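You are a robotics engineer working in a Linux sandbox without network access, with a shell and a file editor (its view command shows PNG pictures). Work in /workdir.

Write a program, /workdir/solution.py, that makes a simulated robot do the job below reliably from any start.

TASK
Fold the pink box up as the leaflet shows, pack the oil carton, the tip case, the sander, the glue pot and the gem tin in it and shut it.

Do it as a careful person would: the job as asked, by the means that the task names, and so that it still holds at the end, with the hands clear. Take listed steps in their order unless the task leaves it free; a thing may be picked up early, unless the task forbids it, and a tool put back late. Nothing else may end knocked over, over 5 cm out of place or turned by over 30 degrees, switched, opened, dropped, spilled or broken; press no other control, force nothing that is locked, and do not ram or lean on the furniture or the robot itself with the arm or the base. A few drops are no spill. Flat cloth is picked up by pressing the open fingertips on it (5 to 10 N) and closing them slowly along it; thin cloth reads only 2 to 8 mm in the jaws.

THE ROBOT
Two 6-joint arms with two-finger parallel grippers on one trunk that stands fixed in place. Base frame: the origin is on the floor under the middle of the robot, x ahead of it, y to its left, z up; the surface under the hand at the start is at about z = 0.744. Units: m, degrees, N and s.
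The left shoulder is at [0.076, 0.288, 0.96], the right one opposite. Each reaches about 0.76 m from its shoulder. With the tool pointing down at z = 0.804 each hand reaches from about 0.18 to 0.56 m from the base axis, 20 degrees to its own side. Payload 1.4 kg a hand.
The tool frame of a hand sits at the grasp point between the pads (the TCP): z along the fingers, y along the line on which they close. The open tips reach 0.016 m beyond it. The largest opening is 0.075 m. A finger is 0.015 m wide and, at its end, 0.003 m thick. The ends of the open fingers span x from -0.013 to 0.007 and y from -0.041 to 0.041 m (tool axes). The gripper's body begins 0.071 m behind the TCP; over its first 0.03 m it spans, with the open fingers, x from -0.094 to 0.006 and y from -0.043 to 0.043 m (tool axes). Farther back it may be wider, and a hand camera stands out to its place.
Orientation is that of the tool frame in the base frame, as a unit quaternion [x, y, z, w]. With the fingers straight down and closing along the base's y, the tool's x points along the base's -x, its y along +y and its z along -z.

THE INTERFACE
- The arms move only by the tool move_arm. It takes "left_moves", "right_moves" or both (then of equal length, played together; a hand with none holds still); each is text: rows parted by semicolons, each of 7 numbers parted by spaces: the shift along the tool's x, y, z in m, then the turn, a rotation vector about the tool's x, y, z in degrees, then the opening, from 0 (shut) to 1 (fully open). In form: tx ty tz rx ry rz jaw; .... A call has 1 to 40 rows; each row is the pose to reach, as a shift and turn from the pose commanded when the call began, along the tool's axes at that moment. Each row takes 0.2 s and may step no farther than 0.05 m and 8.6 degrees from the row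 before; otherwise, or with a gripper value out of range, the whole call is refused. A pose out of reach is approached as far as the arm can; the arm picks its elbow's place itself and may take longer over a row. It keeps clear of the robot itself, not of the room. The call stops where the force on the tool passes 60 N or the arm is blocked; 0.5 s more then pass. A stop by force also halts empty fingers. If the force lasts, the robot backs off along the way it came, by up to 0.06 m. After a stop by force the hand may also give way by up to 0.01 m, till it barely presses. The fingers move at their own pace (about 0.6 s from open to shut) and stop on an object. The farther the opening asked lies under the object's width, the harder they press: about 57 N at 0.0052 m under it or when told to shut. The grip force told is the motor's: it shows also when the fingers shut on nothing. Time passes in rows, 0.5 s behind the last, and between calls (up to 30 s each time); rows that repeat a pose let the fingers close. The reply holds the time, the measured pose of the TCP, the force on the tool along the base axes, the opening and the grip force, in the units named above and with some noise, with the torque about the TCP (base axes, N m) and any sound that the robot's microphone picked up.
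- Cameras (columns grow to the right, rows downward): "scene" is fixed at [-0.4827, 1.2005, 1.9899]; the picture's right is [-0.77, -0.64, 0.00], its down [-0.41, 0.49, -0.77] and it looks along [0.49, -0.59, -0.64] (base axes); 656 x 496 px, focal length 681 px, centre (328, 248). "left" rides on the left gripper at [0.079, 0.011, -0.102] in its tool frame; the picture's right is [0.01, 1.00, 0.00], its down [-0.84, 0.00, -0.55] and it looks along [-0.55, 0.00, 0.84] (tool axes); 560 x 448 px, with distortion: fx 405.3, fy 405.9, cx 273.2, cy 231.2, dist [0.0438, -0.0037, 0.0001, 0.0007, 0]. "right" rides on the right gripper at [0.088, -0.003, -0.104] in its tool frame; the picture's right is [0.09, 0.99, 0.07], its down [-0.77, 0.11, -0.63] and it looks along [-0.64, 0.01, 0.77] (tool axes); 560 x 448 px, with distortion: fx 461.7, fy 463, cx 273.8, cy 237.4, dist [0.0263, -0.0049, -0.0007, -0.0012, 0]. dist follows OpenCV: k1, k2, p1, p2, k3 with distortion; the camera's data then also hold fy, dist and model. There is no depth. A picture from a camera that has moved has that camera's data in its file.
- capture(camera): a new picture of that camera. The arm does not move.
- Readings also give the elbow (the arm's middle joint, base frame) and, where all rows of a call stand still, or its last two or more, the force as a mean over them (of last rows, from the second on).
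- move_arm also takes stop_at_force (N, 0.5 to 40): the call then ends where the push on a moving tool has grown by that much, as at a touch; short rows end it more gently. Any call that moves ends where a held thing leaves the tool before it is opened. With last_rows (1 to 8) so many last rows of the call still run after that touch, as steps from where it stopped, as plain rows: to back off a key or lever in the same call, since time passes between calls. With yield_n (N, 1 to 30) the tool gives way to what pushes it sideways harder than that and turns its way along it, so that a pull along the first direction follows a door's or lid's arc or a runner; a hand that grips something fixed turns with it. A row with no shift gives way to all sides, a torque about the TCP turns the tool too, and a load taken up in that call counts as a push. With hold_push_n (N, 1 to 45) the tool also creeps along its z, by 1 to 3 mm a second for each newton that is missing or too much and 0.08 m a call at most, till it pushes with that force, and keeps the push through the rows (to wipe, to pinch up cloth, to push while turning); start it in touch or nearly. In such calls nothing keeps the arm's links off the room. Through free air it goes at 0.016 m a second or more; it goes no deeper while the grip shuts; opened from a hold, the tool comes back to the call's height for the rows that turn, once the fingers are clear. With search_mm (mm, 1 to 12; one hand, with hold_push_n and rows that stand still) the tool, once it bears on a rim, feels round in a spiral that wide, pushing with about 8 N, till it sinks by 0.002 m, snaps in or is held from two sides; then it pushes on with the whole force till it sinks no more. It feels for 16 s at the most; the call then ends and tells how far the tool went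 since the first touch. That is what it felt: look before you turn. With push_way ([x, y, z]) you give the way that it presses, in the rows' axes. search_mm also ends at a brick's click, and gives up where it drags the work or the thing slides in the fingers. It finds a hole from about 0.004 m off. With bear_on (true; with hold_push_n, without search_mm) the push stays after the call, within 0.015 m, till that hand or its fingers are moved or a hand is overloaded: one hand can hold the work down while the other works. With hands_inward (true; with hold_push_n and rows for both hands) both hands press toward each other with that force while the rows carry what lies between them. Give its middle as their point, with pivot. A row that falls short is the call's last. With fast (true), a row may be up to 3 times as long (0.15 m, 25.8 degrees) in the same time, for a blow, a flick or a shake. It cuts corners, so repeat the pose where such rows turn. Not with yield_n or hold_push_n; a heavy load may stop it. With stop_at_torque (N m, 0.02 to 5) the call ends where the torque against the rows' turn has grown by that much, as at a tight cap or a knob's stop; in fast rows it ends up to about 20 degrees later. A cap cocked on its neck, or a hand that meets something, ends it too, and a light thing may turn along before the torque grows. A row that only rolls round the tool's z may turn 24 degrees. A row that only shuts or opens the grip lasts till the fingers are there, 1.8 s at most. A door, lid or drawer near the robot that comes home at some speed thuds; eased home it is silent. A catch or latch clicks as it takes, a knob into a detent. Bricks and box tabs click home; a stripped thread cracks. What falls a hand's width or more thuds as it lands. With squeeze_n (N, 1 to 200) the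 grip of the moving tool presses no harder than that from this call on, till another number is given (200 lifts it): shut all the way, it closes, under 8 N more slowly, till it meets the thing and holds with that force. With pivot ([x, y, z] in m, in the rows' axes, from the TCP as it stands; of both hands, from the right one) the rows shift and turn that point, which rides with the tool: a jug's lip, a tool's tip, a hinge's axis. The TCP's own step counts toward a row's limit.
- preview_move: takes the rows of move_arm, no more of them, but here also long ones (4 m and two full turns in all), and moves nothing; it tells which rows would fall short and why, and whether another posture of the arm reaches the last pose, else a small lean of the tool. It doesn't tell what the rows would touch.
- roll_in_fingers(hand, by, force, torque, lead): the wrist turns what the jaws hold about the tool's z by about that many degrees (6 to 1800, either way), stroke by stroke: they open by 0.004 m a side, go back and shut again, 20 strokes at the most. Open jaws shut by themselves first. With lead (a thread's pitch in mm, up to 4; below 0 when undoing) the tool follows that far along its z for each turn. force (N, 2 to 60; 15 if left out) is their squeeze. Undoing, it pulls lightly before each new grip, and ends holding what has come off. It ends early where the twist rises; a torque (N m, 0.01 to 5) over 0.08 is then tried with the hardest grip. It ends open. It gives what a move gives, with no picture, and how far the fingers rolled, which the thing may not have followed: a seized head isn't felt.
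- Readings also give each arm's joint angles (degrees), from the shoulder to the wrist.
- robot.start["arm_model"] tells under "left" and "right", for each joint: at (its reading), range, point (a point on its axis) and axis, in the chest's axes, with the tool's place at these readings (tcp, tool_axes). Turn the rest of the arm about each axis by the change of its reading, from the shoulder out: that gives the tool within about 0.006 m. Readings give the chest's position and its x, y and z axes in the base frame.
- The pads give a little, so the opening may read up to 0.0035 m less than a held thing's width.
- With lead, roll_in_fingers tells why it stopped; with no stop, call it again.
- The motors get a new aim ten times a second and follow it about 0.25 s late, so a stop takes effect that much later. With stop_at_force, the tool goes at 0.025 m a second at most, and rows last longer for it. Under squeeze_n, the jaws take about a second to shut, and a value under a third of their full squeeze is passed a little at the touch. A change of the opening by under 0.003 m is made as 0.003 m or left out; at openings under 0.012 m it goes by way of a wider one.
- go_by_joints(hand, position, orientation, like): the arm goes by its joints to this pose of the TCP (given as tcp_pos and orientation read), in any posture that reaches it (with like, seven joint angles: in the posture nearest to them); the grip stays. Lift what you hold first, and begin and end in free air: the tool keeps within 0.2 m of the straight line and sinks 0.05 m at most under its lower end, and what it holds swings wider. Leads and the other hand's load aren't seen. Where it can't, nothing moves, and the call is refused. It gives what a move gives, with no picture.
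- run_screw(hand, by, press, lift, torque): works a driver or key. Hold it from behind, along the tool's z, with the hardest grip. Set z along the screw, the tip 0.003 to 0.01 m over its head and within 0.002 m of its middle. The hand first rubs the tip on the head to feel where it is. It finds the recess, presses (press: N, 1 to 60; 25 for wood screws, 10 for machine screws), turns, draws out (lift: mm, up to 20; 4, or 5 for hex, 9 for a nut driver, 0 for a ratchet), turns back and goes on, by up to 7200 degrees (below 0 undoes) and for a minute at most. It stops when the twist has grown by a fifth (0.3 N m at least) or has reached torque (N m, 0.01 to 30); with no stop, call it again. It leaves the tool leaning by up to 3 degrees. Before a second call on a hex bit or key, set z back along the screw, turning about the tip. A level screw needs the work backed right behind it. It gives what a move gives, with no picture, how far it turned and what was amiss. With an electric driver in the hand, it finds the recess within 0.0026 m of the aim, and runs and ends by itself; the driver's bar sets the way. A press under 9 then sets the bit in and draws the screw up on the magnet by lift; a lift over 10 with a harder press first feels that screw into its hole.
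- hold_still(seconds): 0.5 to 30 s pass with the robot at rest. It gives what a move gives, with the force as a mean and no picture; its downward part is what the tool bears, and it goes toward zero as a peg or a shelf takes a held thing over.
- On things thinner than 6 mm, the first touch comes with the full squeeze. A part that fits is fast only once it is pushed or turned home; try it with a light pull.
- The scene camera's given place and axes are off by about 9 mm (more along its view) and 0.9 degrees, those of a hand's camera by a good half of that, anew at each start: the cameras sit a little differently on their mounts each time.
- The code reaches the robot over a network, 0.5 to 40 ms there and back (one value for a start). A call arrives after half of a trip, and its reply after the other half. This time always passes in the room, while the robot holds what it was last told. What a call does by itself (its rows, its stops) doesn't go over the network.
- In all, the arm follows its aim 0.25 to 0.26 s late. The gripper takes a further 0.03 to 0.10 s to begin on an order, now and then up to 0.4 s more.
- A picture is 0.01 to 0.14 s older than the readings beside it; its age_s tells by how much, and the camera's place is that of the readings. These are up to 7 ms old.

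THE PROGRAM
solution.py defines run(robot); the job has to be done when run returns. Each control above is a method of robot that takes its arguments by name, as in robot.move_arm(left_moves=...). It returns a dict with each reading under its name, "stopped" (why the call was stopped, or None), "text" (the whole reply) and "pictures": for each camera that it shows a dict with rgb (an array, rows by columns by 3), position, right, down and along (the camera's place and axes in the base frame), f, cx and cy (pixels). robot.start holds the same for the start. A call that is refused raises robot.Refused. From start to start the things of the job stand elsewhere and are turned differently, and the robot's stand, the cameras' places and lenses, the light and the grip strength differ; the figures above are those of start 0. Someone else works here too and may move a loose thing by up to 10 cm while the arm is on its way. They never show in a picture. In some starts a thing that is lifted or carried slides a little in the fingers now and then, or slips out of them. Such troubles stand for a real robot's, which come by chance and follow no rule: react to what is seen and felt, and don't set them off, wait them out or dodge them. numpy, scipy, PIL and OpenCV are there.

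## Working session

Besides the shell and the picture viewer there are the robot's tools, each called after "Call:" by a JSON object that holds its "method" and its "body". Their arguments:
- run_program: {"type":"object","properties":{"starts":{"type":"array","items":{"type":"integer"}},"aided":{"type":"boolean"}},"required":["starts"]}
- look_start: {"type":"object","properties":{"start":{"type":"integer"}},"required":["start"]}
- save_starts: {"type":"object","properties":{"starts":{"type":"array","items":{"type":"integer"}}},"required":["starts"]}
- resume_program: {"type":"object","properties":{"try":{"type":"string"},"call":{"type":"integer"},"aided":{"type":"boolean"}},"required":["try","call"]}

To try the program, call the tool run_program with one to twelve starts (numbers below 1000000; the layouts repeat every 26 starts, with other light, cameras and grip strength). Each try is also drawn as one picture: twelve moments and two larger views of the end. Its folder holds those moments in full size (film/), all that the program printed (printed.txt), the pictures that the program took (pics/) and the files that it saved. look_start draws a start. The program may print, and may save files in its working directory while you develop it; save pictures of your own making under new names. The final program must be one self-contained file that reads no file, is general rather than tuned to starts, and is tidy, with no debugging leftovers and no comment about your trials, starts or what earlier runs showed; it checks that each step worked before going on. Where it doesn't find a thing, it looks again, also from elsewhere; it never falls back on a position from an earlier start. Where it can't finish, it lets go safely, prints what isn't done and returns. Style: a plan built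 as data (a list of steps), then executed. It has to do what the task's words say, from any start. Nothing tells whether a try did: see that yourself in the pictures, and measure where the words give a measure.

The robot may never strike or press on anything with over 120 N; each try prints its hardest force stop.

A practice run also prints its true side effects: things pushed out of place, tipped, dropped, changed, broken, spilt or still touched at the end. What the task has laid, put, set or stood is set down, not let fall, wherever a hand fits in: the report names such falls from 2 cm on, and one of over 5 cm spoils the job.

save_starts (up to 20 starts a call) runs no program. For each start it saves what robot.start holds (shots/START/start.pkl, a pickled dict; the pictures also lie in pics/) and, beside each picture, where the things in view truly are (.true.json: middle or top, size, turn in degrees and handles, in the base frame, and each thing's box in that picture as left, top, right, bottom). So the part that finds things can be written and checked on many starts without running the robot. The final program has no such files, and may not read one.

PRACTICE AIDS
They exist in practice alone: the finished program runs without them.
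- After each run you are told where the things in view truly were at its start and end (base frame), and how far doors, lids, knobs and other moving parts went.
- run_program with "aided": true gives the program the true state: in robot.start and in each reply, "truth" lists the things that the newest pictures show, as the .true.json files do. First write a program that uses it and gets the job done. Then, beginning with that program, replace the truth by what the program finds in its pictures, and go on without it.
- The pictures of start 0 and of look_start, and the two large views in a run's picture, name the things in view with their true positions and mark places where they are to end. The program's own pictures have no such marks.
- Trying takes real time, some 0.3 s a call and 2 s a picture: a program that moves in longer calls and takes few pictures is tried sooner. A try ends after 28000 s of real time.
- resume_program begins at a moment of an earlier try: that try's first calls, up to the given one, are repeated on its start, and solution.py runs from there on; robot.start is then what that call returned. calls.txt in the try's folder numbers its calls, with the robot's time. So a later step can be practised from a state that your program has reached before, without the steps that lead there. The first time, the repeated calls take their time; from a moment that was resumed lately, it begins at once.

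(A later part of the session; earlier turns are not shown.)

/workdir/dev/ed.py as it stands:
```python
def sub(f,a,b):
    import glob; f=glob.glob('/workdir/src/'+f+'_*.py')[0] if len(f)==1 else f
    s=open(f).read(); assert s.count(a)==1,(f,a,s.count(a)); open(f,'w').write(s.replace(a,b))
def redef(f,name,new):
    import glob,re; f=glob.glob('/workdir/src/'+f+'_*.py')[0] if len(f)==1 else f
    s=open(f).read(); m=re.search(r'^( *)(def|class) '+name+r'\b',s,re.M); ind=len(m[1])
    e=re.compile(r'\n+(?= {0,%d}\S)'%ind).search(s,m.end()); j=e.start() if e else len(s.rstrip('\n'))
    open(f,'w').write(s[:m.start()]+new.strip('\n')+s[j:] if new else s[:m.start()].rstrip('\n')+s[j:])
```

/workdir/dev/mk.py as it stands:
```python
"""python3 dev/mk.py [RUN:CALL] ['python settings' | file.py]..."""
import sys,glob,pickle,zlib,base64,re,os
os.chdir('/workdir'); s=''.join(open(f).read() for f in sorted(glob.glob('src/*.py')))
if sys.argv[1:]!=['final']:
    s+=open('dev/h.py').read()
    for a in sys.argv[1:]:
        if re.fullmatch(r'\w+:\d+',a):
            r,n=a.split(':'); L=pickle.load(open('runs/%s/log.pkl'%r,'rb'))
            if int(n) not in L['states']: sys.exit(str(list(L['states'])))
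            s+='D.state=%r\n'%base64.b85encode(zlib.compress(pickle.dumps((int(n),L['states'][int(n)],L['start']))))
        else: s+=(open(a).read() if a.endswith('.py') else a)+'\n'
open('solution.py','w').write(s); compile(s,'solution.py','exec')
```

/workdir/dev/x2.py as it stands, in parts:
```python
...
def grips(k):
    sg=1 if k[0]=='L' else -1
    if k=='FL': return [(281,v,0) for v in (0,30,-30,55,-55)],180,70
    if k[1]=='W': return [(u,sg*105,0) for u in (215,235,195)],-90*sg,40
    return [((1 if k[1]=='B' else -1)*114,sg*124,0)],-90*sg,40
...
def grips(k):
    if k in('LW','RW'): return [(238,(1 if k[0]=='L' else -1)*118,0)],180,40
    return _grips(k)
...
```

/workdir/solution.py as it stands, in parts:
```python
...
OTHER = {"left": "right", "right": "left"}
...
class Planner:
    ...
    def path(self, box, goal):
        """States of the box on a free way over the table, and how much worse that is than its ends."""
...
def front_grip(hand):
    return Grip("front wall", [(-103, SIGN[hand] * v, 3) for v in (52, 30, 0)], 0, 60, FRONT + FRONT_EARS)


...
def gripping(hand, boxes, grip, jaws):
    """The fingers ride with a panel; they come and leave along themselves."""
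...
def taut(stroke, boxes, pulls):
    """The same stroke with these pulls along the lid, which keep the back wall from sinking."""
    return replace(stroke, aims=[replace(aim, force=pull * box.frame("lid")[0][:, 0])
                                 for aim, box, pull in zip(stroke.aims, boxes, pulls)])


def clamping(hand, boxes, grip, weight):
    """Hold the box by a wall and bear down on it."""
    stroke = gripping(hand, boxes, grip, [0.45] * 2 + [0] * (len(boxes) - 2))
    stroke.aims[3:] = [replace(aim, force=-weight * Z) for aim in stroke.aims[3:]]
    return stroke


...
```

```bash
cd /workdir && cat src/g_eyes.py src/h_find.py
```

```text
def screws(axes, points):
    """Motions that turn about these axes, as shift of the origin and turn."""
    return np.c_[np.cross(points, axes), axes]


class Eyes:
    """Takes pictures and fits the box to them. Each fit also improves what is known of the cameras.

    A camera's errors: six joint offsets (rad), shift (m) and turn (rad) on its mount, shift of
    the arm's foot, and the width (pixels) by which pink bleeds over an edge."""

    CAMERAS = (*HANDS, "scene")
    ENOUGH, SURE = 0.45, 0.6  # shares of the edges that a usable and a good fit explain
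    HAND_ERRORS = np.r_[0.015, 0.02, 0.02, 0.035, 0.035, 0.035, [0.004] * 3, [0.006] * 3, [0.004] * 3, 0.5]
    SCENE_ERRORS = np.r_[[0.001] * 6, [0.008] * 3, [0.01] * 3, [0.001] * 3, 0.5]
    JITTER = np.r_[0.0015, 0.002, 0.002, 0.004, 0.004, 0.004, [0.0003] * 3, [0.0005] * 6, 0.3]  # anew in each picture

    def __init__(self, rig):
        self.rig, self.mount = rig, {}
        for camera in self.CAMERAS:
            picture = rig.robot.start["pictures"][camera]
            place, axes = rig.reading(camera) if camera in HANDS else (np.zeros(3), np.eye(3))
            lens = unrotvec(rotvec(np.array([picture["right"], picture["down"], picture["along"]]).T))
            self.mount[camera] = (picture["position"] - place) @ axes, axes.T @ lens
        self.known = np.r_[np.zeros(48), TABLE]  # the cameras' errors, then the table's height
        self.weights = np.diag(np.r_[self.HAND_ERRORS, self.HAND_ERRORS, self.SCENE_ERRORS, 0.008] ** -2)
        self.level = {}  # for each camera, the pinkness that parts card from table

    def errors(self, camera):
        return slice(16 * self.CAMERAS.index(camera), 16 * self.CAMERAS.index(camera) + 16)

    def seat(self, view, errors):
        """Give a view the pose that these errors mean; return the motion that each of them makes."""
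        place, axes, joints = np.zeros(3), np.eye(3), np.zeros((6, 6))
        if view.camera in HANDS:
            arm, q = self.rig.arm[view.camera], view.q + np.degrees(errors[:6])
            (place, axes), joints = arm.forward(q), screws(*arm.hinges(q))
            place = place - arm.shift
        shift, turn = self.mount[view.camera]
        view.place, view.axes = place + errors[12:15] + axes @ (shift + errors[6:9]), axes @ unrotvec(errors[9:12]) @ turn
        return np.vstack([joints, np.c_[axes.T, np.zeros((3, 3))], screws(axes.T, view.place), np.eye(3, 6)])

    def take(self, camera):
        rig = self.rig
        picture = rig.robot.capture(camera=camera)["pictures"][camera]
        view = View(camera, picture, rig.joints(camera) if camera in HANDS else None)
        self.seat(view, self.known[self.errors(camera)])
        for h in HANDS:
            view.hide(rig.arm[h].balls(rig.joints(h) + rig.offset[h], rig.gap(h) / OPENING))
        self.tint(view)
        return view

    def tint(self, view):
        """Mark a view's pixels from 1 for card to -1 for anything else."""
        level = self.level.get(view.camera)
        if level is None:
            x, y = grid(np.arange(0.3, 0.8, 0.01), np.arange(-0.4, 0.5, 0.01))
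            pixels = view.pixels(np.c_[x, y, np.full(len(x), self.known[-1])])
            values = view.sample(view.pink, pixels)[view.sample(view.free, pixels) > 0]
            level = np.percentile(values, 20) + 0.05 if len(values) else 0.06
        view.card = np.clip((view.pink - level) / 0.06, -1, 1).astype(np.float32)

    def see_fingertips(self, hand, views):
        """Correct a camera's seat by where its pictures show the tips of the open fingers."""
        view, mount = copy(views[0]), slice(self.errors(hand).start + 6, self.errors(hand).start + 12)
        brightest = np.exp(np.max([v.logs.mean(2) for v in views], 0))

        def expected(errors, z=0.016):
            view.place, view.axes = self.mount[hand][0] + errors[:3], unrotvec(errors[3:]) @ self.mount[hand][1]
            return view.pixels(np.array([[0.0055, side * 0.0397, z] for side in (1, -1)]))

        seen, span = [], np.arange(-40, 40, 0.5)
        for at, root in zip(expected(self.known[mount]), expected(self.known[mount], 0)):
            window = at + span[:, None, None] * unit(at - root) + span[:, None] * (unit(at - root) @ [[0, 1], [-1, 0]])
            shades = view.sample(brightest, window, 1)
            parts = cv2.connectedComponents(np.uint8(shades < np.percentile(shades, [1, 70]).mean()))[1]
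            finger = parts == np.bincount(parts[0], parts[0] > 0).argmax()
            top = np.flatnonzero(finger.sum(1) > 2).max(initial=0)
            if not (6 < top < len(span) - 3 and 0 < finger[top - 6].sum() < 36):
                return
            seen += list(window[top, round(np.flatnonzero(finger[top - 6]).mean())])
        rows = np.zeros((4, len(self.known)))
        rows[:, mount] = approx_fprime(self.known[mount], lambda errors: expected(errors).ravel(), 1e-5)
        self.weights += rows.T @ rows
        self.known += np.linalg.solve(self.weights, rows.T @ (seen - expected(self.known[mount]).ravel()))

    def learn_levels(self, views, box, ranks=(25, 70)):
        """Part card from table halfway between these percentiles of the pinkness on the box and around it."""
        for camera in {view.camera for view in views}:
            inside, outside = [], []
            for view in (view for view in views if view.camera == camera):
                near = cv2.blur((view.render(box) > 0).astype(np.float32), (9, 9))
                around = cv2.dilate(near, np.ones((25, 25))) > 0.01
                inside += list(view.pink[(near > 0.99) & (view.free > 0)][::7])
                outside += list(view.pink[around & (near < 0.01) & (view.free > 0)][::3])
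            if min(len(inside), len(outside)) > 200:
                self.level[camera] = 0.55 * np.percentile(inside, ranks[0]) + 0.45 * np.percentile(outside, ranks[1])
        for view in views:
            self.tint(view)

    @staticmethod
    def likeliest(views, boxes):
        """The box that agrees best with the views; without good reason, the creases stay as in the first."""
        return max(boxes, key=lambda box: sum(view.agreement(box) for view in views)
                   - sum(abs(box.angles[name] - boxes[0].angles[name]) for name in PANELS) / 2)

    def scan(self, views, box, *names):
        tries = [box.folded(dict(zip(names, angles))) for angles in zip(*grid(*[range(-45, 110, 5 * len(names))] * len(names)))]
        return self.likeliest(views, [box] + [b for b in tries if b.possible(names)])

    def relocate(self, views, box):
        """Roughly where a box has got to that was moved far."""
        shifts = np.arange(-0.12, 0.13, 0.03)
        return self.likeliest(views, [box.nudged(by, ()) for by in zip(*grid(shifts, shifts, range(-60, 61, 15)))])

    def search(self, views, box, names):
        """Move the box and the named creases until it agrees best with the views."""
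        steps = np.diag([0.002, 0.002, 1] + [2] * len(names))
        pairs = [steps[3 + k] - steps[3 + names.index(PANELS[name].parent)]
                 for k, name in enumerate(names) if PANELS[name].parent in names]
        if names == FRONT:
            box = self.scan(views, box, *names)
        for size in (8, 4, 2, 1):
            for name in names if size > 2 else ():
                box = self.scan(views, box, name)
            for _ in range(4):
                before = box
                for step in (*steps, *pairs):
                    tries = [box.nudged(sign * size * step, names) for sign in (1, -1)]
                    box = self.likeliest(views, [box] + [b for b in tries if b.possible(names)])
                if box is before:
                    break
        return box

    def fit(self, views, box, names=(), reaches=(10, 6, 4, 3), shown=()):
        """Lay the box's edges on those in the views. Returns it and the share of edge points that fit.

        If it is roughly known where each view shows the box, the first round goes by that."""
        start = np.r_[self.known, np.zeros(3 + len(names) + 16 * len(views))]
        prior = block_diag(self.weights, np.diag(np.r_[0.02, 0.02, 5.0, [6] * len(names), np.tile(self.JITTER, len(views))] ** -2))
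        state, own = start.copy(), 52 + len(names)

        def current():
            return replace(box, origin=np.r_[box.origin[:2], state[48] + CARD / 2]).nudged(state[49:own], names)

        for reach in reaches:
            now, rows, misses = current(), [np.zeros((0, len(state)))], [np.zeros(0)]
            creases = {n: screws([now.frame(n)[0] @ PANELS[n].hinge], now.place(n, PANELS[n].crease))[0] for n in names}
            for k, view in enumerate(views):
                lasting, passing = self.errors(view.camera), slice(own + 16 * k, own + 16 * k + 16)
                errors = state[lasting] + state[passing]
                motions = np.zeros((len(state), 7))
                motions[lasting] = motions[passing] = block_diag(-self.seat(view, errors), 1)
                motions[48:51, :3] = Z, X, Y
                motions[51, :6] = np.radians(screws([Z], now.origin))
                for name, flat, normals in view.edges(now):
                    for i, crease in enumerate(names):
                        motions[52 + i, :6] = np.radians(creases[crease]) * (crease in lineage(name))
                    points = now.place(name, flat)
                    at = view.pixels(points)
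                    slope = ((view.pixels(points[:, None] + 1e-4 * np.eye(3)) - at[:, None]) * normals[:, None]).sum(2) / 1e-4
                    rows.append(np.c_[slope, np.cross(points, slope), np.ones(len(at))] @ motions.T)
                    misses.append(((view.pixels(shown[k].place(name, flat)) - at) * normals).sum(1) if shown
                                  else view.nearest_edge(at + errors[15] * normals, normals, reach))
            rows, misses, shown = np.vstack(rows), np.concatenate(misses), ()
            count, rows, misses = len(rows), rows[np.isfinite(misses)], misses[np.isfinite(misses)]
            step = np.zeros(len(state))
            for scale in (reach, reach / 2, reach / 3, reach / 4):
                trust = 3 / reach ** 2 / (1 + ((misses - rows @ step) / scale) ** 2)
                weights = prior + rows.T @ (trust[:, None] * rows)
                step = np.linalg.solve(weights, rows.T @ (trust * misses) + prior @ (start - state))
            state += step
        share = (np.abs(misses - rows @ step) < 1.5).sum() / max(count, 40)
        if share > self.SURE:
            self.known, self.weights = state[:49], np.linalg.inv(np.linalg.inv(weights)[:49, :49])
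            for h in HANDS:
                errors = self.known[self.errors(h)]
                self.rig.offset[h], self.rig.arm[h].shift = np.degrees(errors[:6]), errors[12:15]
        return current(), share


CELL = 0.004
XS, YS = np.arange(-0.05, 1, CELL), np.arange(-0.7, 0.8, CELL)  # the map of the table
IN_REACH = np.outer(abs(XS - 0.46) < 0.28, abs(YS) < 0.55)


def table_map(views, images, height):
    """Mean of what the views show of a level plane; 0 where none sees it."""
    sums, counts = np.sum([[view.from_above(np.float32(np.nan_to_num(layer) * view.free), XS, YS, height) for layer in (image, 1)]
                           for view, image in zip(views, images)], 0)
    return sums / np.maximum(counts, 1)


def match_outline(votes, outlines, turns, allowed=IN_REACH):
    """The allowed place and turn at which flat outlines best cover a map's votes, and the mean contrast there."""
    half, found = int(max(np.linalg.norm(o, axis=1).max() for o in outlines) / CELL) + 5, []
    for turn in turns:
        inside = np.zeros((2 * half + 1, 2 * half + 1), np.float32)
        for outline in outlines:
            cv2.fillPoly(inside, [np.int32(((outline @ rot(Z, turn).T)[:, 1::-1] / CELL + half).round())], 1)
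        around = cv2.dilate(inside, np.ones((9, 9))) - inside
        score = cv2.filter2D(votes, -1, inside / inside.sum() - around / around.sum()) * allowed
        i, k = np.unravel_index(score.argmax(), score.shape)
        found.append((score[i, k], XS[i], YS[k], turn))
    return max(found)


def find_blank(views, near=None):
    """How well the views show the flat blank, anywhere or near a guess, and where."""
    turns, allowed = range(-180, 180, 4), IN_REACH & (np.hypot(XS[:, None], YS) < 0.65)
    if near:
        turns, allowed = near.turn + np.arange(-10, 11, 2), np.hypot(XS[:, None] - near.origin[0], YS - near.origin[1]) < 0.08
    votes = table_map(views, [view.card for view in views], TABLE)
    score, x, y, turn = match_outline(votes, [panel.outline for panel in PANELS.values()], turns, allowed)
    return score, Box(np.array([x, y, TABLE + CARD / 2]), turn)


def face_blank(views, blank):
    """The blank's two ends look alike. Returns it the right way round, and as each view shows it."""
    ends = np.vstack([panel.outline for panel in PANELS.values()])[:, 0]
    turned = Box(blank.place("floor", (ends.min() + ends.max()) * X), wrap(blank.turn + 180))
    _, shown, blank = max(((*zip(*(find_blank([view], guess) for view in views)), guess) for guess in (blank, turned)),
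                          key=lambda entry: sum(entry[0]))
    return blank, shown


def find_board(views, table):
    """The blue-grey board, as a block as high as the goods on it."""
    images = []
    for view in views:
        blue = view.logs[..., 2] - view.logs[..., 0]
        wood = np.nanpercentile(view.from_above(np.where(view.free, blue, np.nan), XS[90:200], YS[60:280], table), 30)
        images.append(np.clip((blue - wood - 0.3) / 0.15, -1, 1))
    votes, corners = table_map(views, images, table + BOARD) * IN_REACH, np.array([X + Y, Y - X, -X - Y, X - Y])
    (score, x, y, turn), size = max((match_outline(votes, [corners * size], range(0, 180, 3)), size)
                                    for size in ([length, 0.058, 0] for length in (0.138, 0.148, 0.158)))
    size = np.add(size, [0.003, 0.003, 0])
    return Block(rot(Z, turn), np.array([x, y, table]), -size, size + (BOARD + GOOD) * Z) if score > 0.5 else None


def find_edge(views, box):
    """The table's near edge, where its brightness ends: x ahead of the robot's middle, and slope."""
    images = []
    for view in views:
        red = view.logs[..., 0]
        wood = np.nanmedian(view.from_above(np.where(view.free, red, np.nan), XS[90:200], YS[60:280], box.origin[2]))
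        images.append(np.clip((red - wood + 0.45) / 0.1, -1, 1) * (view.render(box) == 0))
    beyond = np.cumsum(table_map(views, images, box.origin[2]), 0)
    ahead, slope = grid(np.arange(0.1, box.origin[0] - 0.07, CELL), np.arange(-0.2, 0.21, 0.02))
    columns = np.flatnonzero(abs(YS - 0.15) < 0.45)
    rows = np.searchsorted(XS, ahead[:, None] + slope[:, None] * YS[columns])
    best = (beyond[rows + 6, columns] - 2 * beyond[rows, columns] + beyond[rows - 6, columns]).sum(1).argmax()
    return ahead[best], slope[best]


def find_towel(views, box):
    """The pink heap to the right of the blank, if there is one."""
    pink = table_map(views, [view.card for view in views], box.origin[2]) > 0.3
    heaps = cv2.findContours(cv2.morphologyEx(np.uint8(pink), cv2.MORPH_OPEN, np.ones((5, 5))),
                             cv2.RETR_EXTERNAL, cv2.CHAIN_APPROX_SIMPLE)[0]
    for heap in sorted(heaps, key=cv2.contourArea, reverse=True):
        (x, y), size, turn = cv2.minAreaRect(np.float32(np.c_[XS[heap[:, 0, 1]], YS[heap[:, 0, 0]]]))
        if min(size) > 0.08 and x > 0.3 and y < box.origin[1] - 0.15:
            half = np.r_[size, 0] / 2
            return {"towel": Block(rot(Z, turn), np.array([x, y, box.origin[2]]), -half, half + 0.03 * Z)}
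    return {}


def find_leaflet(views, table):
    """The leaflet's sheet and foot, found by its three rows of four pink drawings."""
    x, y, turn = grid(np.arange(0.38, 0.8, 0.008), np.arange(0.2, 0.85, 0.008), range(-30, 31, 5))
    lean, (across, up) = rot(Y, 28), grid(0.101 * np.arange(-1.5, 2), [0.048, 0.135, 0.222])
    spots = np.c_[0 * up, across, up] + np.array([0 * Y, 0.05 * Y, -0.05 * Y, 0.045 * Z, -0.045 * Z])[:, None]
    places, score = np.c_[x, y, 0 * x + table], 0
    for view in views:
        pixels = view.pixels(np.einsum("nij,skj->snki", rot(Z, turn) @ lean, spots) + places[:, None])
        pink = view.sample(cv2.blur(view.pink, (5, 5)), pixels)
        contrast = np.clip(pink[0] - np.sort(pink[1:], 0)[2], -0.05, 0.05) * view.sample(view.free, pixels[0])
        score = score + contrast.mean(1)
    best = np.argmax(score)
    if score[best] < 0.015:
        return None
    frame, low = rot(Z, turn[best]), np.array([0, -0.21, 0])
    return {"leaflet": Block(frame @ lean, places[best], low, np.array([0.01, 0.21, 0.3])),
            "leaflet's foot": Block(frame, places[best], low, np.array([0.195, 0.21, 0.01]))}


@dataclass
class Good:
    """A thing to pack: the middle of its underside, the heading of its length, its length and its width."""

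    origin: np.ndarray
    turn: float
    length: float
    width: float

    @property
    def round(self):
        return self.length == self.width

    def near(self, other):
        return np.linalg.norm(self.origin - other.origin) < 0.02 and abs(wrap(self.turn - other.turn, 180)) < 15

    @property
    def block(self):
        half = np.array([self.length, self.width, 0]) / 2 * (0.9 if self.round else 1)
        return Block(rot(Z, self.turn), self.origin, -half, half + GOOD * Z)

    @property
    def corners(self):
        block = self.block
        return np.c_[tuple(grid(*zip(block.low, block.high)))] @ block.turn.T + self.origin


BOARD, GOOD = 0.007, 0.017  # heights of the board and of the goods
CUBOIDS = {  # length, width, and how strongly a pixel's log colours show the thing's hue
    "oil carton": (0.070, 0.030, lambda r, g, b: np.minimum(1.4 * (g - r), 1.8 * (g - b))),
    "tip case": (0.068, 0.034, lambda r, g, b: np.minimum(b - g, 0.65 * (b - r))),
    "sander": (0.060, 0.025, lambda r, g, b: np.min([1.2 * (r - g), g - b, 0.38 * (r - b)], 0)),
}


def patches(image, levels):
    """Hulls of a picture's patches that lie above each of these levels."""
    image = cv2.morphologyEx(image, cv2.MORPH_CLOSE, np.ones((3, 3)))
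    for level in levels:
        for contour in cv2.findContours(np.uint8(image > level), cv2.RETR_LIST, cv2.CHAIN_APPROX_SIMPLE)[0]:
            if cv2.contourArea(contour, True) < -300:
                yield cv2.convexHull(contour)[:, 0]


def find_cuboid(view, name, floor):
    """A coloured thing's footprint is where its outline, taken at its top and at its foot, overlaps."""
    length, width, hue = CUBOIDS[name]
    logs = view.logs + 5 * np.maximum(view.logs - np.log(255), 0)  # a clipped colour is brighter than it reads
    shade, found = hue(*logs.transpose(2, 0, 1)) * view.free, []
    for hull in patches(shade, np.geomspace(0.04, 0.6, 24)):
        height = floor(view.on_level(hull.mean(0), TABLE + GOOD))
        area, common = cv2.intersectConvexConvex(*(np.float32(view.on_level(hull, z)[:, :2] * 1000)
                                                   for z in (height + GOOD, height)))
        if area < 500:
            continue
        a, b, c, _ = cv2.boxPoints(cv2.minAreaRect(common)) / 1000
        short, long = sorted((b - a, c - b), key=np.linalg.norm)
        good = Good(np.r_[(a + c) / 2, height], heading(long), np.linalg.norm(long), np.linalg.norm(short))
        if abs(good.length - length) < 0.013 and abs(good.width - width) < 0.01:
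            drawn = cv2.fillConvexPoly(np.zeros_like(view.free), cv2.convexHull(np.int32(view.pixels(good.corners).round())), 1)
            rim, around = drawn > cv2.erode(drawn, np.ones((5, 5))), cv2.dilate(drawn, np.ones((7, 7))) > drawn
            ranks = np.array([10, 15, 20, 30, 45, 60, 80])
            contrast = np.mean(np.percentile(shade[rim], ranks) - np.percentile(shade[around], 100 - ranks))
            if contrast > 0.085 and view.free[around].mean() > 0.8:
                found.append((contrast, good))
    return [(name, good) for _, good in sorted(found, key=lambda pair: pair[0])]


def find_tins(view, floor):
    """The things with a round white label: the glue pot is black around it, the gem tin golden."""
    ring, found = rot(Z, np.arange(0, 360, 10))[:, :, 0], []
    for hull in patches(view.logs.min(2) * view.free, np.arange(4.5, 5.5, 0.08)):
        height = floor(view.on_level(hull.mean(0), TABLE + GOOD))
        label = np.float32(view.on_level(hull, height + GOOD)[:, :2] * 1000)
        middle, radius = cv2.minEnclosingCircle(label)
        roundness, at = cv2.contourArea(label) / (np.pi * radius ** 2), np.r_[np.divide(middle, 1000), height]
        if roundness > 0.87 and 11 < radius < 18:
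            rings = view.pixels(at + GOOD * Z + ring * (radius + np.array([-4, 0, 1, 2, 3]))[:, None, None] / 1000)
            green, blue = (view.sample(view.logs[..., k], rings, 1) for k in (1, 2))
            green, blue = green[1:] - np.median(green[0]), blue[1:] - np.median(blue[0])
            golden, dark = np.percentile((green - blue)[:3].max(0), 60), -np.median(green.min(0))
            if golden + dark > 0.4:
                found.append((roundness, "gem tin" if golden > 0.14 * dark else "glue pot", Good(at, 0, 0.035, 0.035)))
    found.sort(key=lambda entry: entry[0])
    return [(name, good) for k, (_, name, good) in enumerate(found)
            if all(np.linalg.norm(good.origin - better.origin) > 0.02 for *_, better in found[k + 1:])]


def find_goods(view, floor):
    """Names and sightings of things, the best last; floor gives the height on which a thing lies at a place."""
    return sum((find_cuboid(view, name, floor) for name in CUBOIDS), find_tins(view, floor))
```

```bash
cd /workdir && awk 'length>130{print FILENAME": "FNR": "length}' src/*.py; cat src/m_shut.py src/z_run.py
```

```text
src/g_eyes.py: 142: 131
src/k_fold.py: 301: 134
src/k_fold.py: 313: 132
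src/m_shut.py: 52: 132


SHUT = {"back wall": 88, "lid": 92, "flap": 88}


def on_lid(opening, along, above=0, push=(0, 0), gap=45, slant=30):
    """The inner fingertip on the lid, at a distance from its crease; the outer one hangs before the flap."""
    back, down = rot(Z, -opening)[:2, 0], -rot(Z, -opening)[:2, 1]
    return Row((153.2, 48.3) - along * back - (above + 1.5) * down, slant - opening, gap, push @ np.array([back, down]), 1)


def tuck_draft(box, hand):
    """One hand swings the lid over and then backs the box up. The other stops the box from sliding,
    then takes the lid over and tucks the flap in."""
    def swing(angles, push=0, off=4, along=25):
        place, normal = riding(angles, [48.3, along], off)
        return Row(place, max(42, 124 - sum(angles)), 0, push * normal)

    def stop(place, push=0):
        return Row(place, 42, 0, (push, 0))

    wall, lid, flap = (box.angles[name] for name in COVER)
    over, ajar = swing((90, 76), 1.5, along=80), min(180 - wall - lid, 21)
    moments = [  # back wall, lid and flap; the hand behind; the hand in front
        ((wall, lid, flap), swing((wall, lid), off=40, along=50), stop((-45, 75))),
        ((wall, lid, flap), swing((wall, lid), off=15, along=35), stop((-15, 25))),
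        ((wall, lid, flap), swing((wall, lid), along=30), stop((-4, 25))),
        ((65, 47, flap), swing((65, 47), 2), stop((-4, 25), 1)),
        ((80, 53, flap), swing((80, 53), 3.5), stop((-4, 25), 1.5)),
        ((90, 66, flap), swing((90, 64), 5.5), stop((-4, 25), 1.5)),
        ((90, 72, flap), swing((90, 79), 2.5, along=80), stop((-4, 22), 2)),
        ((90, 70, flap), over, stop((-40, 60))),
        ((90, 70, flap), over, on_lid(23, 150, 45, slant=40)),
        ((90, 70, flap), over, on_lid(23, 126, 20, slant=35)),
        ((90, 70, flap), over, on_lid(ajar, 126)),
        ((86, 72, flap), swing((90, 76), off=30, along=65), on_lid(ajar, 126)),
        ((86, 72, flap), stop((-28, 80)), on_lid(ajar, 126)),
        ((86, 72, flap), stop((-32, 36)), on_lid(ajar, 126)),
        ((86, 72, flap), stop((-7, 36)), on_lid(ajar, 126)),
        ((86, 72, flap), stop((-7, 36)), on_lid(ajar, 115)),
        ((86, 72, 90), stop((-7, 36), 2.5), on_lid(ajar, 105, 0, (3.5, 0))),
        ((86, 72, 108), stop((-7, 36), 4), on_lid(ajar, 98, 1, (5, 0))),
        ((86, 84, 105), stop((-7, 36), 4), on_lid(10.5, 98, 1, (5, 0.5))),
        ((86, 84, 95), stop((-7, 36), 1), on_lid(10.5, 98, 0, (1.5, 1), 49, 13)),
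        ((86, 84, 95), stop((-7, 36)), on_lid(9, 98, 0, (0, 1), 75, 8)),
        ((86, 90, 92), stop((-17, 36)), on_lid(1.5, 98, 0, (0, 1), 75, 2)),
        ((86, 90, 92), stop((-45, 75)), on_lid(3, 110, 60, gap=75, slant=20)),
    ]
    states, behind, before = zip(*moments)
    return [box.folded(dict(zip(COVER, state))) for state in states], [
        across(hand, box, "front wall", before, (*FRONT, *FRONT_EARS, "lid", "flap"), range(-30, 31, 10)),
        across(OTHER[hand], box, "back wall", behind, (*BACK, "left back ear", "right back ear"), range(-60, 61, 15), (-20, 0, 20))]


def bear_down(rig, hand, aims, least, most):
    """Go to these aims; the hand presses harder and harder until it has come down to its own. Returns the push."""
    for push in range(max(least, 0), most + 1):
        rig.move({**aims, hand: replace(aims[hand], force=aims[hand].force - push * Z)}, 0.04, 3)
        if rig.where(hand)[2] < aims[hand].at[2] + 0.0005:
            break
    return push


def set_lid(job, hand, flush):
    """Ease the lid down and hold it there while its creases set. The flap's friction then keeps it shut."""
    bear_down(job.rig, hand, {hand: flush.shifted(0)}, 1, 11)
    for _ in range(2):
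        job.rig.wait(30)
    job.rig.move({hand: flush.shifted(0.01 * Z)}, rows=8)


def tuck_lid(job):
    hand, before, behind = job.engage(job.stand(tuck_draft, (0.37, 0.11, 70)))
    rig, other, push = job.rig, OTHER[hand], 0
    rig.move({hand: before[:7], other: behind[:7]}, 0.06, 4)
    rig.wait(30)  # fresh creases spring so hard that they would push the box away
    along = job.box.folded({"back wall": 90, "lid": 76}).frame("lid")[0][:, 0]
    stuck = along * np.clip((rig.where(other) - behind[6].at) @ along, -0.04, 0)  # a finger that doesn't slide would drag the box
    behind[6:11] = [replace(aim, at=aim.at + stuck) for aim in behind[6:11]]
    rig.move({hand: before[6:-5], other: behind[6:-5]}, 0.06, 4)
    for front, back in zip(before[-5:-2], behind[-5:-2]):
        push = bear_down(rig, hand, {hand: front, other: back}, push - 1, 4)
    rig.move({other: behind[-2]})
    set_lid(job, hand, before[-2])
    rig.move({hand: before[-1], other: behind[-1]})


def mend_cover(job, peak):
    """Lead the back wall, the lid and the flap to these angles and back, to set creases that have given."""
    now, rest = [job.box.angles[name] for name in COVER], (40, 36, 67)
    try:
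        lead_lid(job, dict.fromkeys(HANDS, tab_grip("flap")), [*np.linspace(now, peak, 4)[1:], rest], 15, 4, (0.42, 0.15, 20))
        job.box = job.box.folded(dict(zip(COVER, rest)))
        job.look(*COVER)
    except Failed:  # it may yet be tucked in as it is
        job.recover("flap")


def shut_lid(job, _):
    def opening():
        return 180 - sum(job.box.angles[crease] for crease in BACK)

    if opening() > 60 and job.box.angles["flap"] < 56:
        mend_cover(job, (32, 20, 115))
    if opening() > 120:
        mend_cover(job, (88, 30, 52))
    if opening() > 13:
        tuck_lid(job)
    else:
        shut = job.box.folded(SHUT)
        hand, way, _ = job.engage(job.cheapest(
            ([shut] * 3, [pinning(h, shut, 3, 0, [(250, 0, 0)], "lid"), job.viewer(OTHER[h], shut.origin, 3)]) for h in HANDS))
        set_lid(job, hand, way[2].shifted(0.003 * Z))
        job.rig.move({hand: way[0]})
    job.box = job.box.folded(SHUT)
    job.look(*BACK)
    if opening() > 25:
        job.box = job.box.folded({"back wall": 50, "lid": 50, "flap": 55})
        job.look(*COVER)
    return opening() < 4


@dataclass
class Step:
    """An attempt on a subject; it is repeated until it reports that it has worked."""

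    title: str
    attempt: callable
    subject: str
    tries: int = 7


PLAN = [
    Step("find the", survey, "blank"),
    Step("fold up the", fold_sides, "left side and right side", 16),
    *(Step("fold in the", fold_ear, f"{side} {end} ear") for side in HANDS[::-1] for end in ("front", "back")),
    Step("fold and lock the", fold_front, "front wall"),
    Step("raise the", fold_back, "back wall"),
    *(Step("fold in the", fold_wing, f"{side} wing") for side in HANDS),
    Step("fold in the", fold_flap, "flap"),
    *(Step("pack the", pack, name, 16) for name in GOODS),
    Step("shut the", shut_lid, "lid"),
]


def carry_out(job, step):
    job.planner.shunned.clear()
    for _ in range(step.tries):
        try:
            if step.subject in job.achieved or step.attempt(job, step.subject):
                job.achieved.add(step.subject)
                return True
        except (Failed, job.rig.robot.Refused) as trouble:
            print(f"{step.subject}: {trouble}")
            job.recover(step.subject)
    return False


def run(robot):
    job = Job(robot)
    for number, step in enumerate(PLAN):
        if not carry_out(job, step):
            job.let_go()
            print("Not done:", "; ".join(f"{step.title} {step.subject}" for step in PLAN[number:]))
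            return
    print("The box is folded, packed and shut.")
```

```bash
cd /workdir && sed -n 290,320p src/k_fold.py && python3 dev/mk.py final && cp solution.py tmp/final_158.py && rm -rf tmp/src_158 && cp -r src tmp/src_158 && python3 -c "import ast;ast.parse(open('solution.py').read())" && grep -n "print(" solution.py
```

```text
        job.rig.move({hand: way[4:14], OTHER[hand]: hold[4:14]}, rows=4)
        job.rig.wait(4)
        job.rig.move({hand: way[14:]}, rows=4)
    job.box = job.box.folded({"back wall": 46, "lid": 22})


def lead_lid(job, grips, states, weight, pull, station):
    """Take a tab of the lid by its edge, and lead the back wall, the lid and the flap through these angles."""
    def draft(box, hand):
        boxes = [box] * 3 + [box.folded(dict(zip(COVER, state))) for state in states + states[-1:] * 2]
        stroke = gripping(hand, boxes, grips[hand], [0.6] * 2 + [0] * 5 + [0.4] * 2)
        return boxes, [taut(stroke, boxes, np.repeat((0, pull, 0), 3)), clamping(OTHER[hand], boxes, front_grip(OTHER[hand]), weight)]

    with job.holding(draft, station) as (hand, way, _):
        job.rig.move({hand: way[:3]}, rows=4)
        job.expect(hand, 0.001, 0.0035, "the fingers missed the " + grips[hand].panel)
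        job.rig.move({hand: way[3:6]}, 0.06, 4)
        job.rig.wait(4)
        job.rig.move({hand: way[6:]}, rows=3)


def crease_lid(job):
    """Bend the lid by a wing, so that it stays upright."""
    grips = {h: Grip(h + " wing", [(u, SIGN[h] * 105, 0) for u in (215, 235, 195)], -90 * SIGN[h], touches=("lid",)) for h in HANDS}
    lead_lid(job, grips, [(55, 40), (55, 65), (52, 88), (50, 48)], 8, 0, (0.37, 0.1, 0))
    job.box = job.box.folded({"back wall": 49, "lid": 44})


def fold_back(job, name):
    if job.box.angles[name] < 25:
        raise_back(job)
2206:            print(f"{step.subject}: {trouble}")
2216:            print("Not done:", "; ".join(f"{step.title} {step.subject}" for step in PLAN[number:]))
2218:    print("The box is folded, packed and shut.")
```

```bash
cd /workdir && python3 - <<'E'
import sys
sys.path.insert(0,'dev')
from ed import *
sub('k','''        stroke = gripping(hand, boxes, grips[hand], [0.6] * 2 + [0] * 5 + [0.4] * 2)
        return boxes, [taut(stroke, boxes, np.repeat((0, pull, 0), 3)), clamping(OTHER[hand], boxes, front_grip(OTHER[hand]), weight)]
''','''        stroke = gripping(hand, boxes, grips[hand], [0.6] * 2 + [0] * 5 + [0.4] * 2)
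        return boxes, [taut(stroke, boxes, np.repeat((0, pull, 0), 3)),
                       clamping(OTHER[hand], boxes, front_grip(OTHER[hand]), weight)]
''')
E
python3 dev/mk.py final && cp solution.py tmp/final_158.py && rm -rf tmp/src_158 && cp -r src tmp/src_158 && python3 -c "import solution" && python3 -m pyflakes solution.py 2>&1 | head
```

```text
python3.13: No module named pyflakes
```

Call:
{"method": "run_program", "body": {"starts": [210,211,212,213,214,215,216,217,218,219,230,231]}}

```text
start 210: the program ran to its end; ended at 881 s after 663 calls; force stops 0; side effects: none; picture: runs/158_start210/film.png
truly, at the start (base frame, m): pink box middle [0.451, 0.2, 0.741], turned -82.0 degrees; oil carton middle [0.339, -0.073, 0.757], turned -93.0 degrees; pink box inside top [0.452, 0.2, 0.742], turned -82.0 degrees; tip case middle [0.419, -0.074, 0.756], turned -98.0 degrees; sander middle [0.466, -0.109, 0.757], turned 50.0 degrees; glue pot middle [0.517, -0.117, 0.757], turned -18.0 degrees; gem tin middle [0.552, -0.156, 0.757], turned -85.0 degrees; kit goods board middle [0.461, -0.094, 0.744], turned 76.0 degrees; pink box inner wall middle [0.297, 0.179, 0.741], turned to -0.0 degrees (shut 90.0, open 0.0); pink box right front ear middle [0.365, 0.067, 0.741], turned to -0.0 degrees (shut 90.0, open 0.0); pink box wall top middle [0.324, 0.183, 0.741], turned to -0.0 degrees (shut 90.0, open 0.0); pink box front wall middle [0.351, 0.187, 0.741], turned to -0.0 degrees (shut 90.0, open 0.0); pink box right side middle [0.467, 0.08, 0.741], turned to 0.0 degrees (shut 90.0, open 0.0); pink box left front ear middle [0.333, 0.306, 0.741], turned to -0.0 degrees (shut 90.0, open 0.0); pink box left side middle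 [0.435, 0.32, 0.741], turned to 0.0 degrees (shut 90.0, open 0.0); pink box right back ear middle [0.566, 0.094, 0.741], turned to 0.0 degrees (shut 90.0, open 0.0)
truly, at the end (base frame, m): pink box middle [0.451, 0.199, 0.741], turned -82.0 degrees; oil carton middle [0.339, -0.073, 0.757], turned -93.0 degrees; pink box inside top [0.453, 0.199, 0.742], turned -82.0 degrees; tip case middle [0.419, -0.074, 0.756], turned -98.0 degrees; sander middle [0.466, -0.109, 0.757], turned 50.0 degrees; glue pot middle [0.517, -0.117, 0.757], turned -18.0 degrees; gem tin middle [0.552, -0.156, 0.757], turned -85.0 degrees; pink box front wall middle [0.351, 0.186, 0.741], turned to 0.0 degrees (shut 90.0, open 0.0); pink box wall top middle [0.324, 0.182, 0.741], turned to -0.0 degrees (shut 90.0, open 0.0); pink box inner wall middle [0.298, 0.179, 0.741], turned to 0.0 degrees (shut 90.0, open 0.0); pink box right front ear middle [0.366, 0.066, 0.741], turned to 0.0 degrees (shut 90.0, open 0.0); pink box left side middle [0.435, 0.319, 0.741], turned to 0.0 degrees (shut 90.0, open 0.0); pink box left front ear middle [0.334, 0.305, 0.741], turned to -0.0 degrees (shut 90.0, open 0.0); pink box right side middle [0.467, 0.08, 0.741], turned to 0.1 degrees (shut 90.0, open 0.0); pink box back wall middle [0.551, 0.213, 0.741], turned to 0.0 degrees (shut 90.0, open 0.0); kit goods board middle [0.461, -0.094, 0.744], turned 76.0 degrees
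truly, parts that move: pink box inner wall turns from 90 (shut) to 0 (open) degrees: -0 at the start, -0 to -0 on the way, 0 at the end; pink box right front ear turns from 90 (shut) to 0 (open) degrees: -0 at the start, -0 to -0 on the way, 0 at the end; pink box wall top turns from 90 (shut) to 0 (open) degrees: -0 at the start, -0 to -0 on the way, -0 at the end; pink box front wall turns from 90 (shut) to 0 (open) degrees: -0 at the start, -0 to -0 on the way, 0 at the end; pink box right side turns from 90 (shut) to 0 (open) degrees: 0 at the start, 0 to 0.2 on the way, 0.1 at the end; pink box left front ear turns from 90 (shut) to 0 (open) degrees: -0 at the start, -0 to -0 on the way, -0 at the end; pink box left side turns from 90 (shut) to 0 (open) degrees: 0 at the start, 0 to 0 on the way, 0 at the end; pink box right back ear turns from 90 (shut) to 0 (open) degrees: 0 at the start, 0 to 0 on the way, 0 at the end
Not done: fold up the left side and right side; fold in the right front ear; fold in the right back ear; fold in the left front ear; fold in the left back ear; fold and lock the front wall; raise the back wall; fold in the left wing; fold in the right wing; fold in the flap; pack the oil carton; pack the tip case; pack the sander; pack the glue pot; pack the gem tin; shut the lid

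start 211: the program ran to its end; ended at 1543 s after 1679 calls; force stops 0; side effects: kit tips on the floor; kit tips was dropped, not set down; picture: runs/158_start211/film.png
truly, at the start (base frame, m): pink box middle [0.432, 0.185, 0.749], turned -98.0 degrees; oil carton middle [0.475, -0.04, 0.766], turned 128.0 degrees; pink box inside top [0.434, 0.184, 0.751], turned -98.0 degrees; tip case middle [0.459, -0.105, 0.765], turned -27.0 degrees; sander middle [0.418, -0.153, 0.766], turned 137.0 degrees; glue pot middle [0.398, -0.2, 0.765], turned -120.0 degrees; gem tin middle [0.329, -0.201, 0.765], turned 180.0 degrees; kit goods board middle [0.412, -0.143, 0.752], turned -40.0 degrees; pink box wall top middle [0.305, 0.203, 0.749], turned to -0.0 degrees (shut 90.0, open 0.0); pink box front wall middle [0.333, 0.199, 0.749], turned to -0.0 degrees (shut 90.0, open 0.0); pink box inner wall middle [0.279, 0.207, 0.749], turned to -0.0 degrees (shut 90.0, open 0.0); pink box right front ear middle [0.314, 0.08, 0.749], turned to -0.0 degrees (shut 90.0, open 0.0); pink box right side middle [0.415, 0.065, 0.749], turned to 0.0 degrees (shut 90.0, open 0.0); pink box left front ear middle [0.348, 0.318, 0.749], turned to -0.0 degrees (shut 90.0, open 0.0); pink box left side middle [0.449, 0.304, 0.749], turned to 0.0 degrees (shut 90.0, open 0.0); pink box back wall middle [0.532, 0.17, 0.749], turned to -0.0 degrees (shut 90.0, open 0.0)
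truly, at the end (base frame, m): pink box middle [0.339, 0.064, 0.749], turned -119.0 degrees; oil carton middle [0.34, 0.104, 0.76], turned 57.0 degrees; pink box inside top [0.341, 0.063, 0.751], turned -119.0 degrees; tip case middle [-0.031, -0.466, 0.026], turned -120.0 degrees; sander middle [0.341, 0.009, 0.76], turned 60.0 degrees; glue pot middle [0.309, 0.049, 0.759], turned -58.0 degrees; gem tin middle [0.291, 0.017, 0.759], turned -119.0 degrees; pink box right lid wing middle [0.38, -0.062, 0.858], turned to 94.1 degrees (shut 90.0, open 0.0); pink box lid flap middle [0.424, 0.018, 0.927], turned to 88.0 degrees (shut 90.0, open 0.0); pink box right side middle [0.293, -0.02, 0.773], turned to 91.6 degrees (shut 90.0, open 0.0); pink box wall top middle [0.275, 0.099, 0.797], turned to 90.1 degrees (shut 90.0, open 0.0); pink box lid middle [0.439, 0.009, 0.854], turned to 44.5 degrees (shut 90.0, open 0.0); pink box left lid wing middle [0.466, 0.098, 0.858], turned to 93.9 degrees (shut 90.0, open 0.0); pink box inner wall middle [0.278, 0.097, 0.774], turned to 89.0 degrees (shut 90.0, open 0.0); pink box front wall middle [0.272, 0.101, 0.773], turned to 89.4 degrees (shut 90.0, open 0.0); pink box right back ear middle [0.37, -0.031, 0.773], turned to 91.7 degrees (shut 90.0, open 0.0)
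truly, parts that move: pink box wall top turns from 90 (shut) to 0 (open) degrees: -0 at the start, -0 to 98.5 on the way, 90.1 at the end; pink box front wall turns from 90 (shut) to 0 (open) degrees: -0 at the start, -0.8 to 91.2 on the way, 89.4 at the end; pink box inner wall turns from 90 (shut) to 0 (open) degrees: -0 at the start, -0 to 111.5 on the way, 89 at the end; pink box right front ear turns from 90 (shut) to 0 (open) degrees: -0 at the start, -20.9 to 172 on the way, 89.6 at the end; pink box right side turns from 90 (shut) to 0 (open) degrees: 0 at the start, 0 to 143.7 on the way, 91.6 at the end; pink box left front ear turns from 90 (shut) to 0 (open) degrees: -0 at the start, -21.1 to 172 on the way, 89.6 at the end; pink box left side turns from 90 (shut) to 0 (open) degrees: 0 at the start, 0 to 143.7 on the way, 89.7 at the end; pink box back wall turns from 90 (shut) to 0 (open) degrees: -0 at the start, -1.2 to 62.8 on the way, 43.7 at the end
tip case: the tip case is nowhere to be seen
Not done: pack the tip case; pack the sander; pack the glue pot; pack the gem tin; shut the lid

start 212: the program ran to its end; ended at 651 s after 536 calls; force stops 0; side effects: none; picture: runs/158_start212/film.png
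truly, at the start (base frame, m): pink box middle [0.387, 0.178, 0.734], turned -101.0 degrees; oil carton middle [0.349, -0.235, 0.75], turned -8.0 degrees; pink box inside top [0.388, 0.178, 0.736], turned -101.0 degrees; tip case middle [0.342, -0.169, 0.75], turned -158.0 degrees; sander middle [0.351, -0.109, 0.751], turned -19.0 degrees; glue pot middle [0.385, -0.033, 0.75], turned 23.0 degrees; gem tin middle [0.33, -0.059, 0.751], turned -121.0 degrees; pink box right side middle [0.364, 0.06, 0.734], turned to 0.0 degrees (shut 90.0, open 0.0); pink box right front ear middle [0.263, 0.079, 0.734], turned to -0.0 degrees (shut 90.0, open 0.0); pink box front wall middle [0.288, 0.197, 0.734], turned to -0.0 degrees (shut 90.0, open 0.0); pink box wall top middle [0.261, 0.203, 0.734], turned to -0.0 degrees (shut 90.0, open 0.0); pink box right back ear middle [0.462, 0.041, 0.734], turned to 0.0 degrees (shut 90.0, open 0.0); pink box inner wall middle [0.234, 0.208, 0.734], turned to 0.0 degrees (shut 90.0, open 0.0); pink box back wall middle [0.486, 0.159, 0.734], turned to -0.0 degrees (shut 90.0, open 0.0); kit goods board middle [0.358, -0.118, 0.737], turned 176.0 degrees; pink box left side middle [0.41, 0.296, 0.734], turned to 0.0 degrees (shut 90.0, open 0.0)
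truly, at the end (base frame, m): pink box middle [0.441, 0.186, 0.734], turned -122.0 degrees; oil carton middle [0.349, -0.235, 0.75], turned -8.0 degrees; pink box inside top [0.443, 0.185, 0.736], turned -122.0 degrees; tip case middle [0.342, -0.169, 0.75], turned -158.0 degrees; sander middle [0.351, -0.109, 0.751], turned -19.0 degrees; glue pot middle [0.385, -0.033, 0.75], turned 23.0 degrees; gem tin middle [0.33, -0.059, 0.751], turned -121.0 degrees; pink box right back ear middle [0.464, 0.086, 0.761], turned to 92.5 degrees (shut 90.0, open 0.0); pink box left side middle [0.492, 0.27, 0.758], turned to 86.2 degrees (shut 90.0, open 0.0); pink box left front ear middle [0.415, 0.283, 0.76], turned to 91.5 degrees (shut 90.0, open 0.0); pink box right side middle [0.389, 0.101, 0.758], turned to 82.7 degrees (shut 90.0, open 0.0); pink box back wall middle [0.527, 0.133, 0.734], turned to -0.0 degrees (shut 90.0, open 0.0); pink box left back ear middle [0.559, 0.205, 0.759], turned to 49.2 degrees (shut 90.0, open 0.0); pink box right front ear middle [0.343, 0.164, 0.762], turned to 91.8 degrees (shut 90.0, open 0.0); pink box front wall middle [0.355, 0.239, 0.734], turned to 0.1 degrees (shut 90.0, open 0.0); pink box lid middle [0.608, 0.083, 0.734], turned to -0.0 degrees (shut 90.0, open 0.0)
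truly, parts that move: pink box right side turns from 90 (shut) to 0 (open) degrees: 0 at the start, 0 to 144.8 on the way, 82.7 at the end; pink box right front ear turns from 90 (shut) to 0 (open) degrees: -0 at the start, -24.1 to 172 on the way, 91.8 at the end; pink box front wall turns from 90 (shut) to 0 (open) degrees: -0 at the start, -0 to 0.1 on the way, 0.1 at the end; pink box wall top turns from 90 (shut) to 0 (open) degrees: -0 at the start, -0 to -0 on the way, -0 at the end; pink box right back ear turns from 90 (shut) to 0 (open) degrees: 0 at the start, -24.1 to 172 on the way, 92.5 at the end; pink box inner wall turns from 90 (shut) to 0 (open) degrees: 0 at the start, 0 to 0 on the way, -0 at the end; pink box back wall turns from 90 (shut) to 0 (open) degrees: -0 at the start, -0.4 to 0.1 on the way, -0 at the end; pink box left side turns from 90 (shut) to 0 (open) degrees: 0 at the start, 0 to 145.1 on the way, 86.2 at the end
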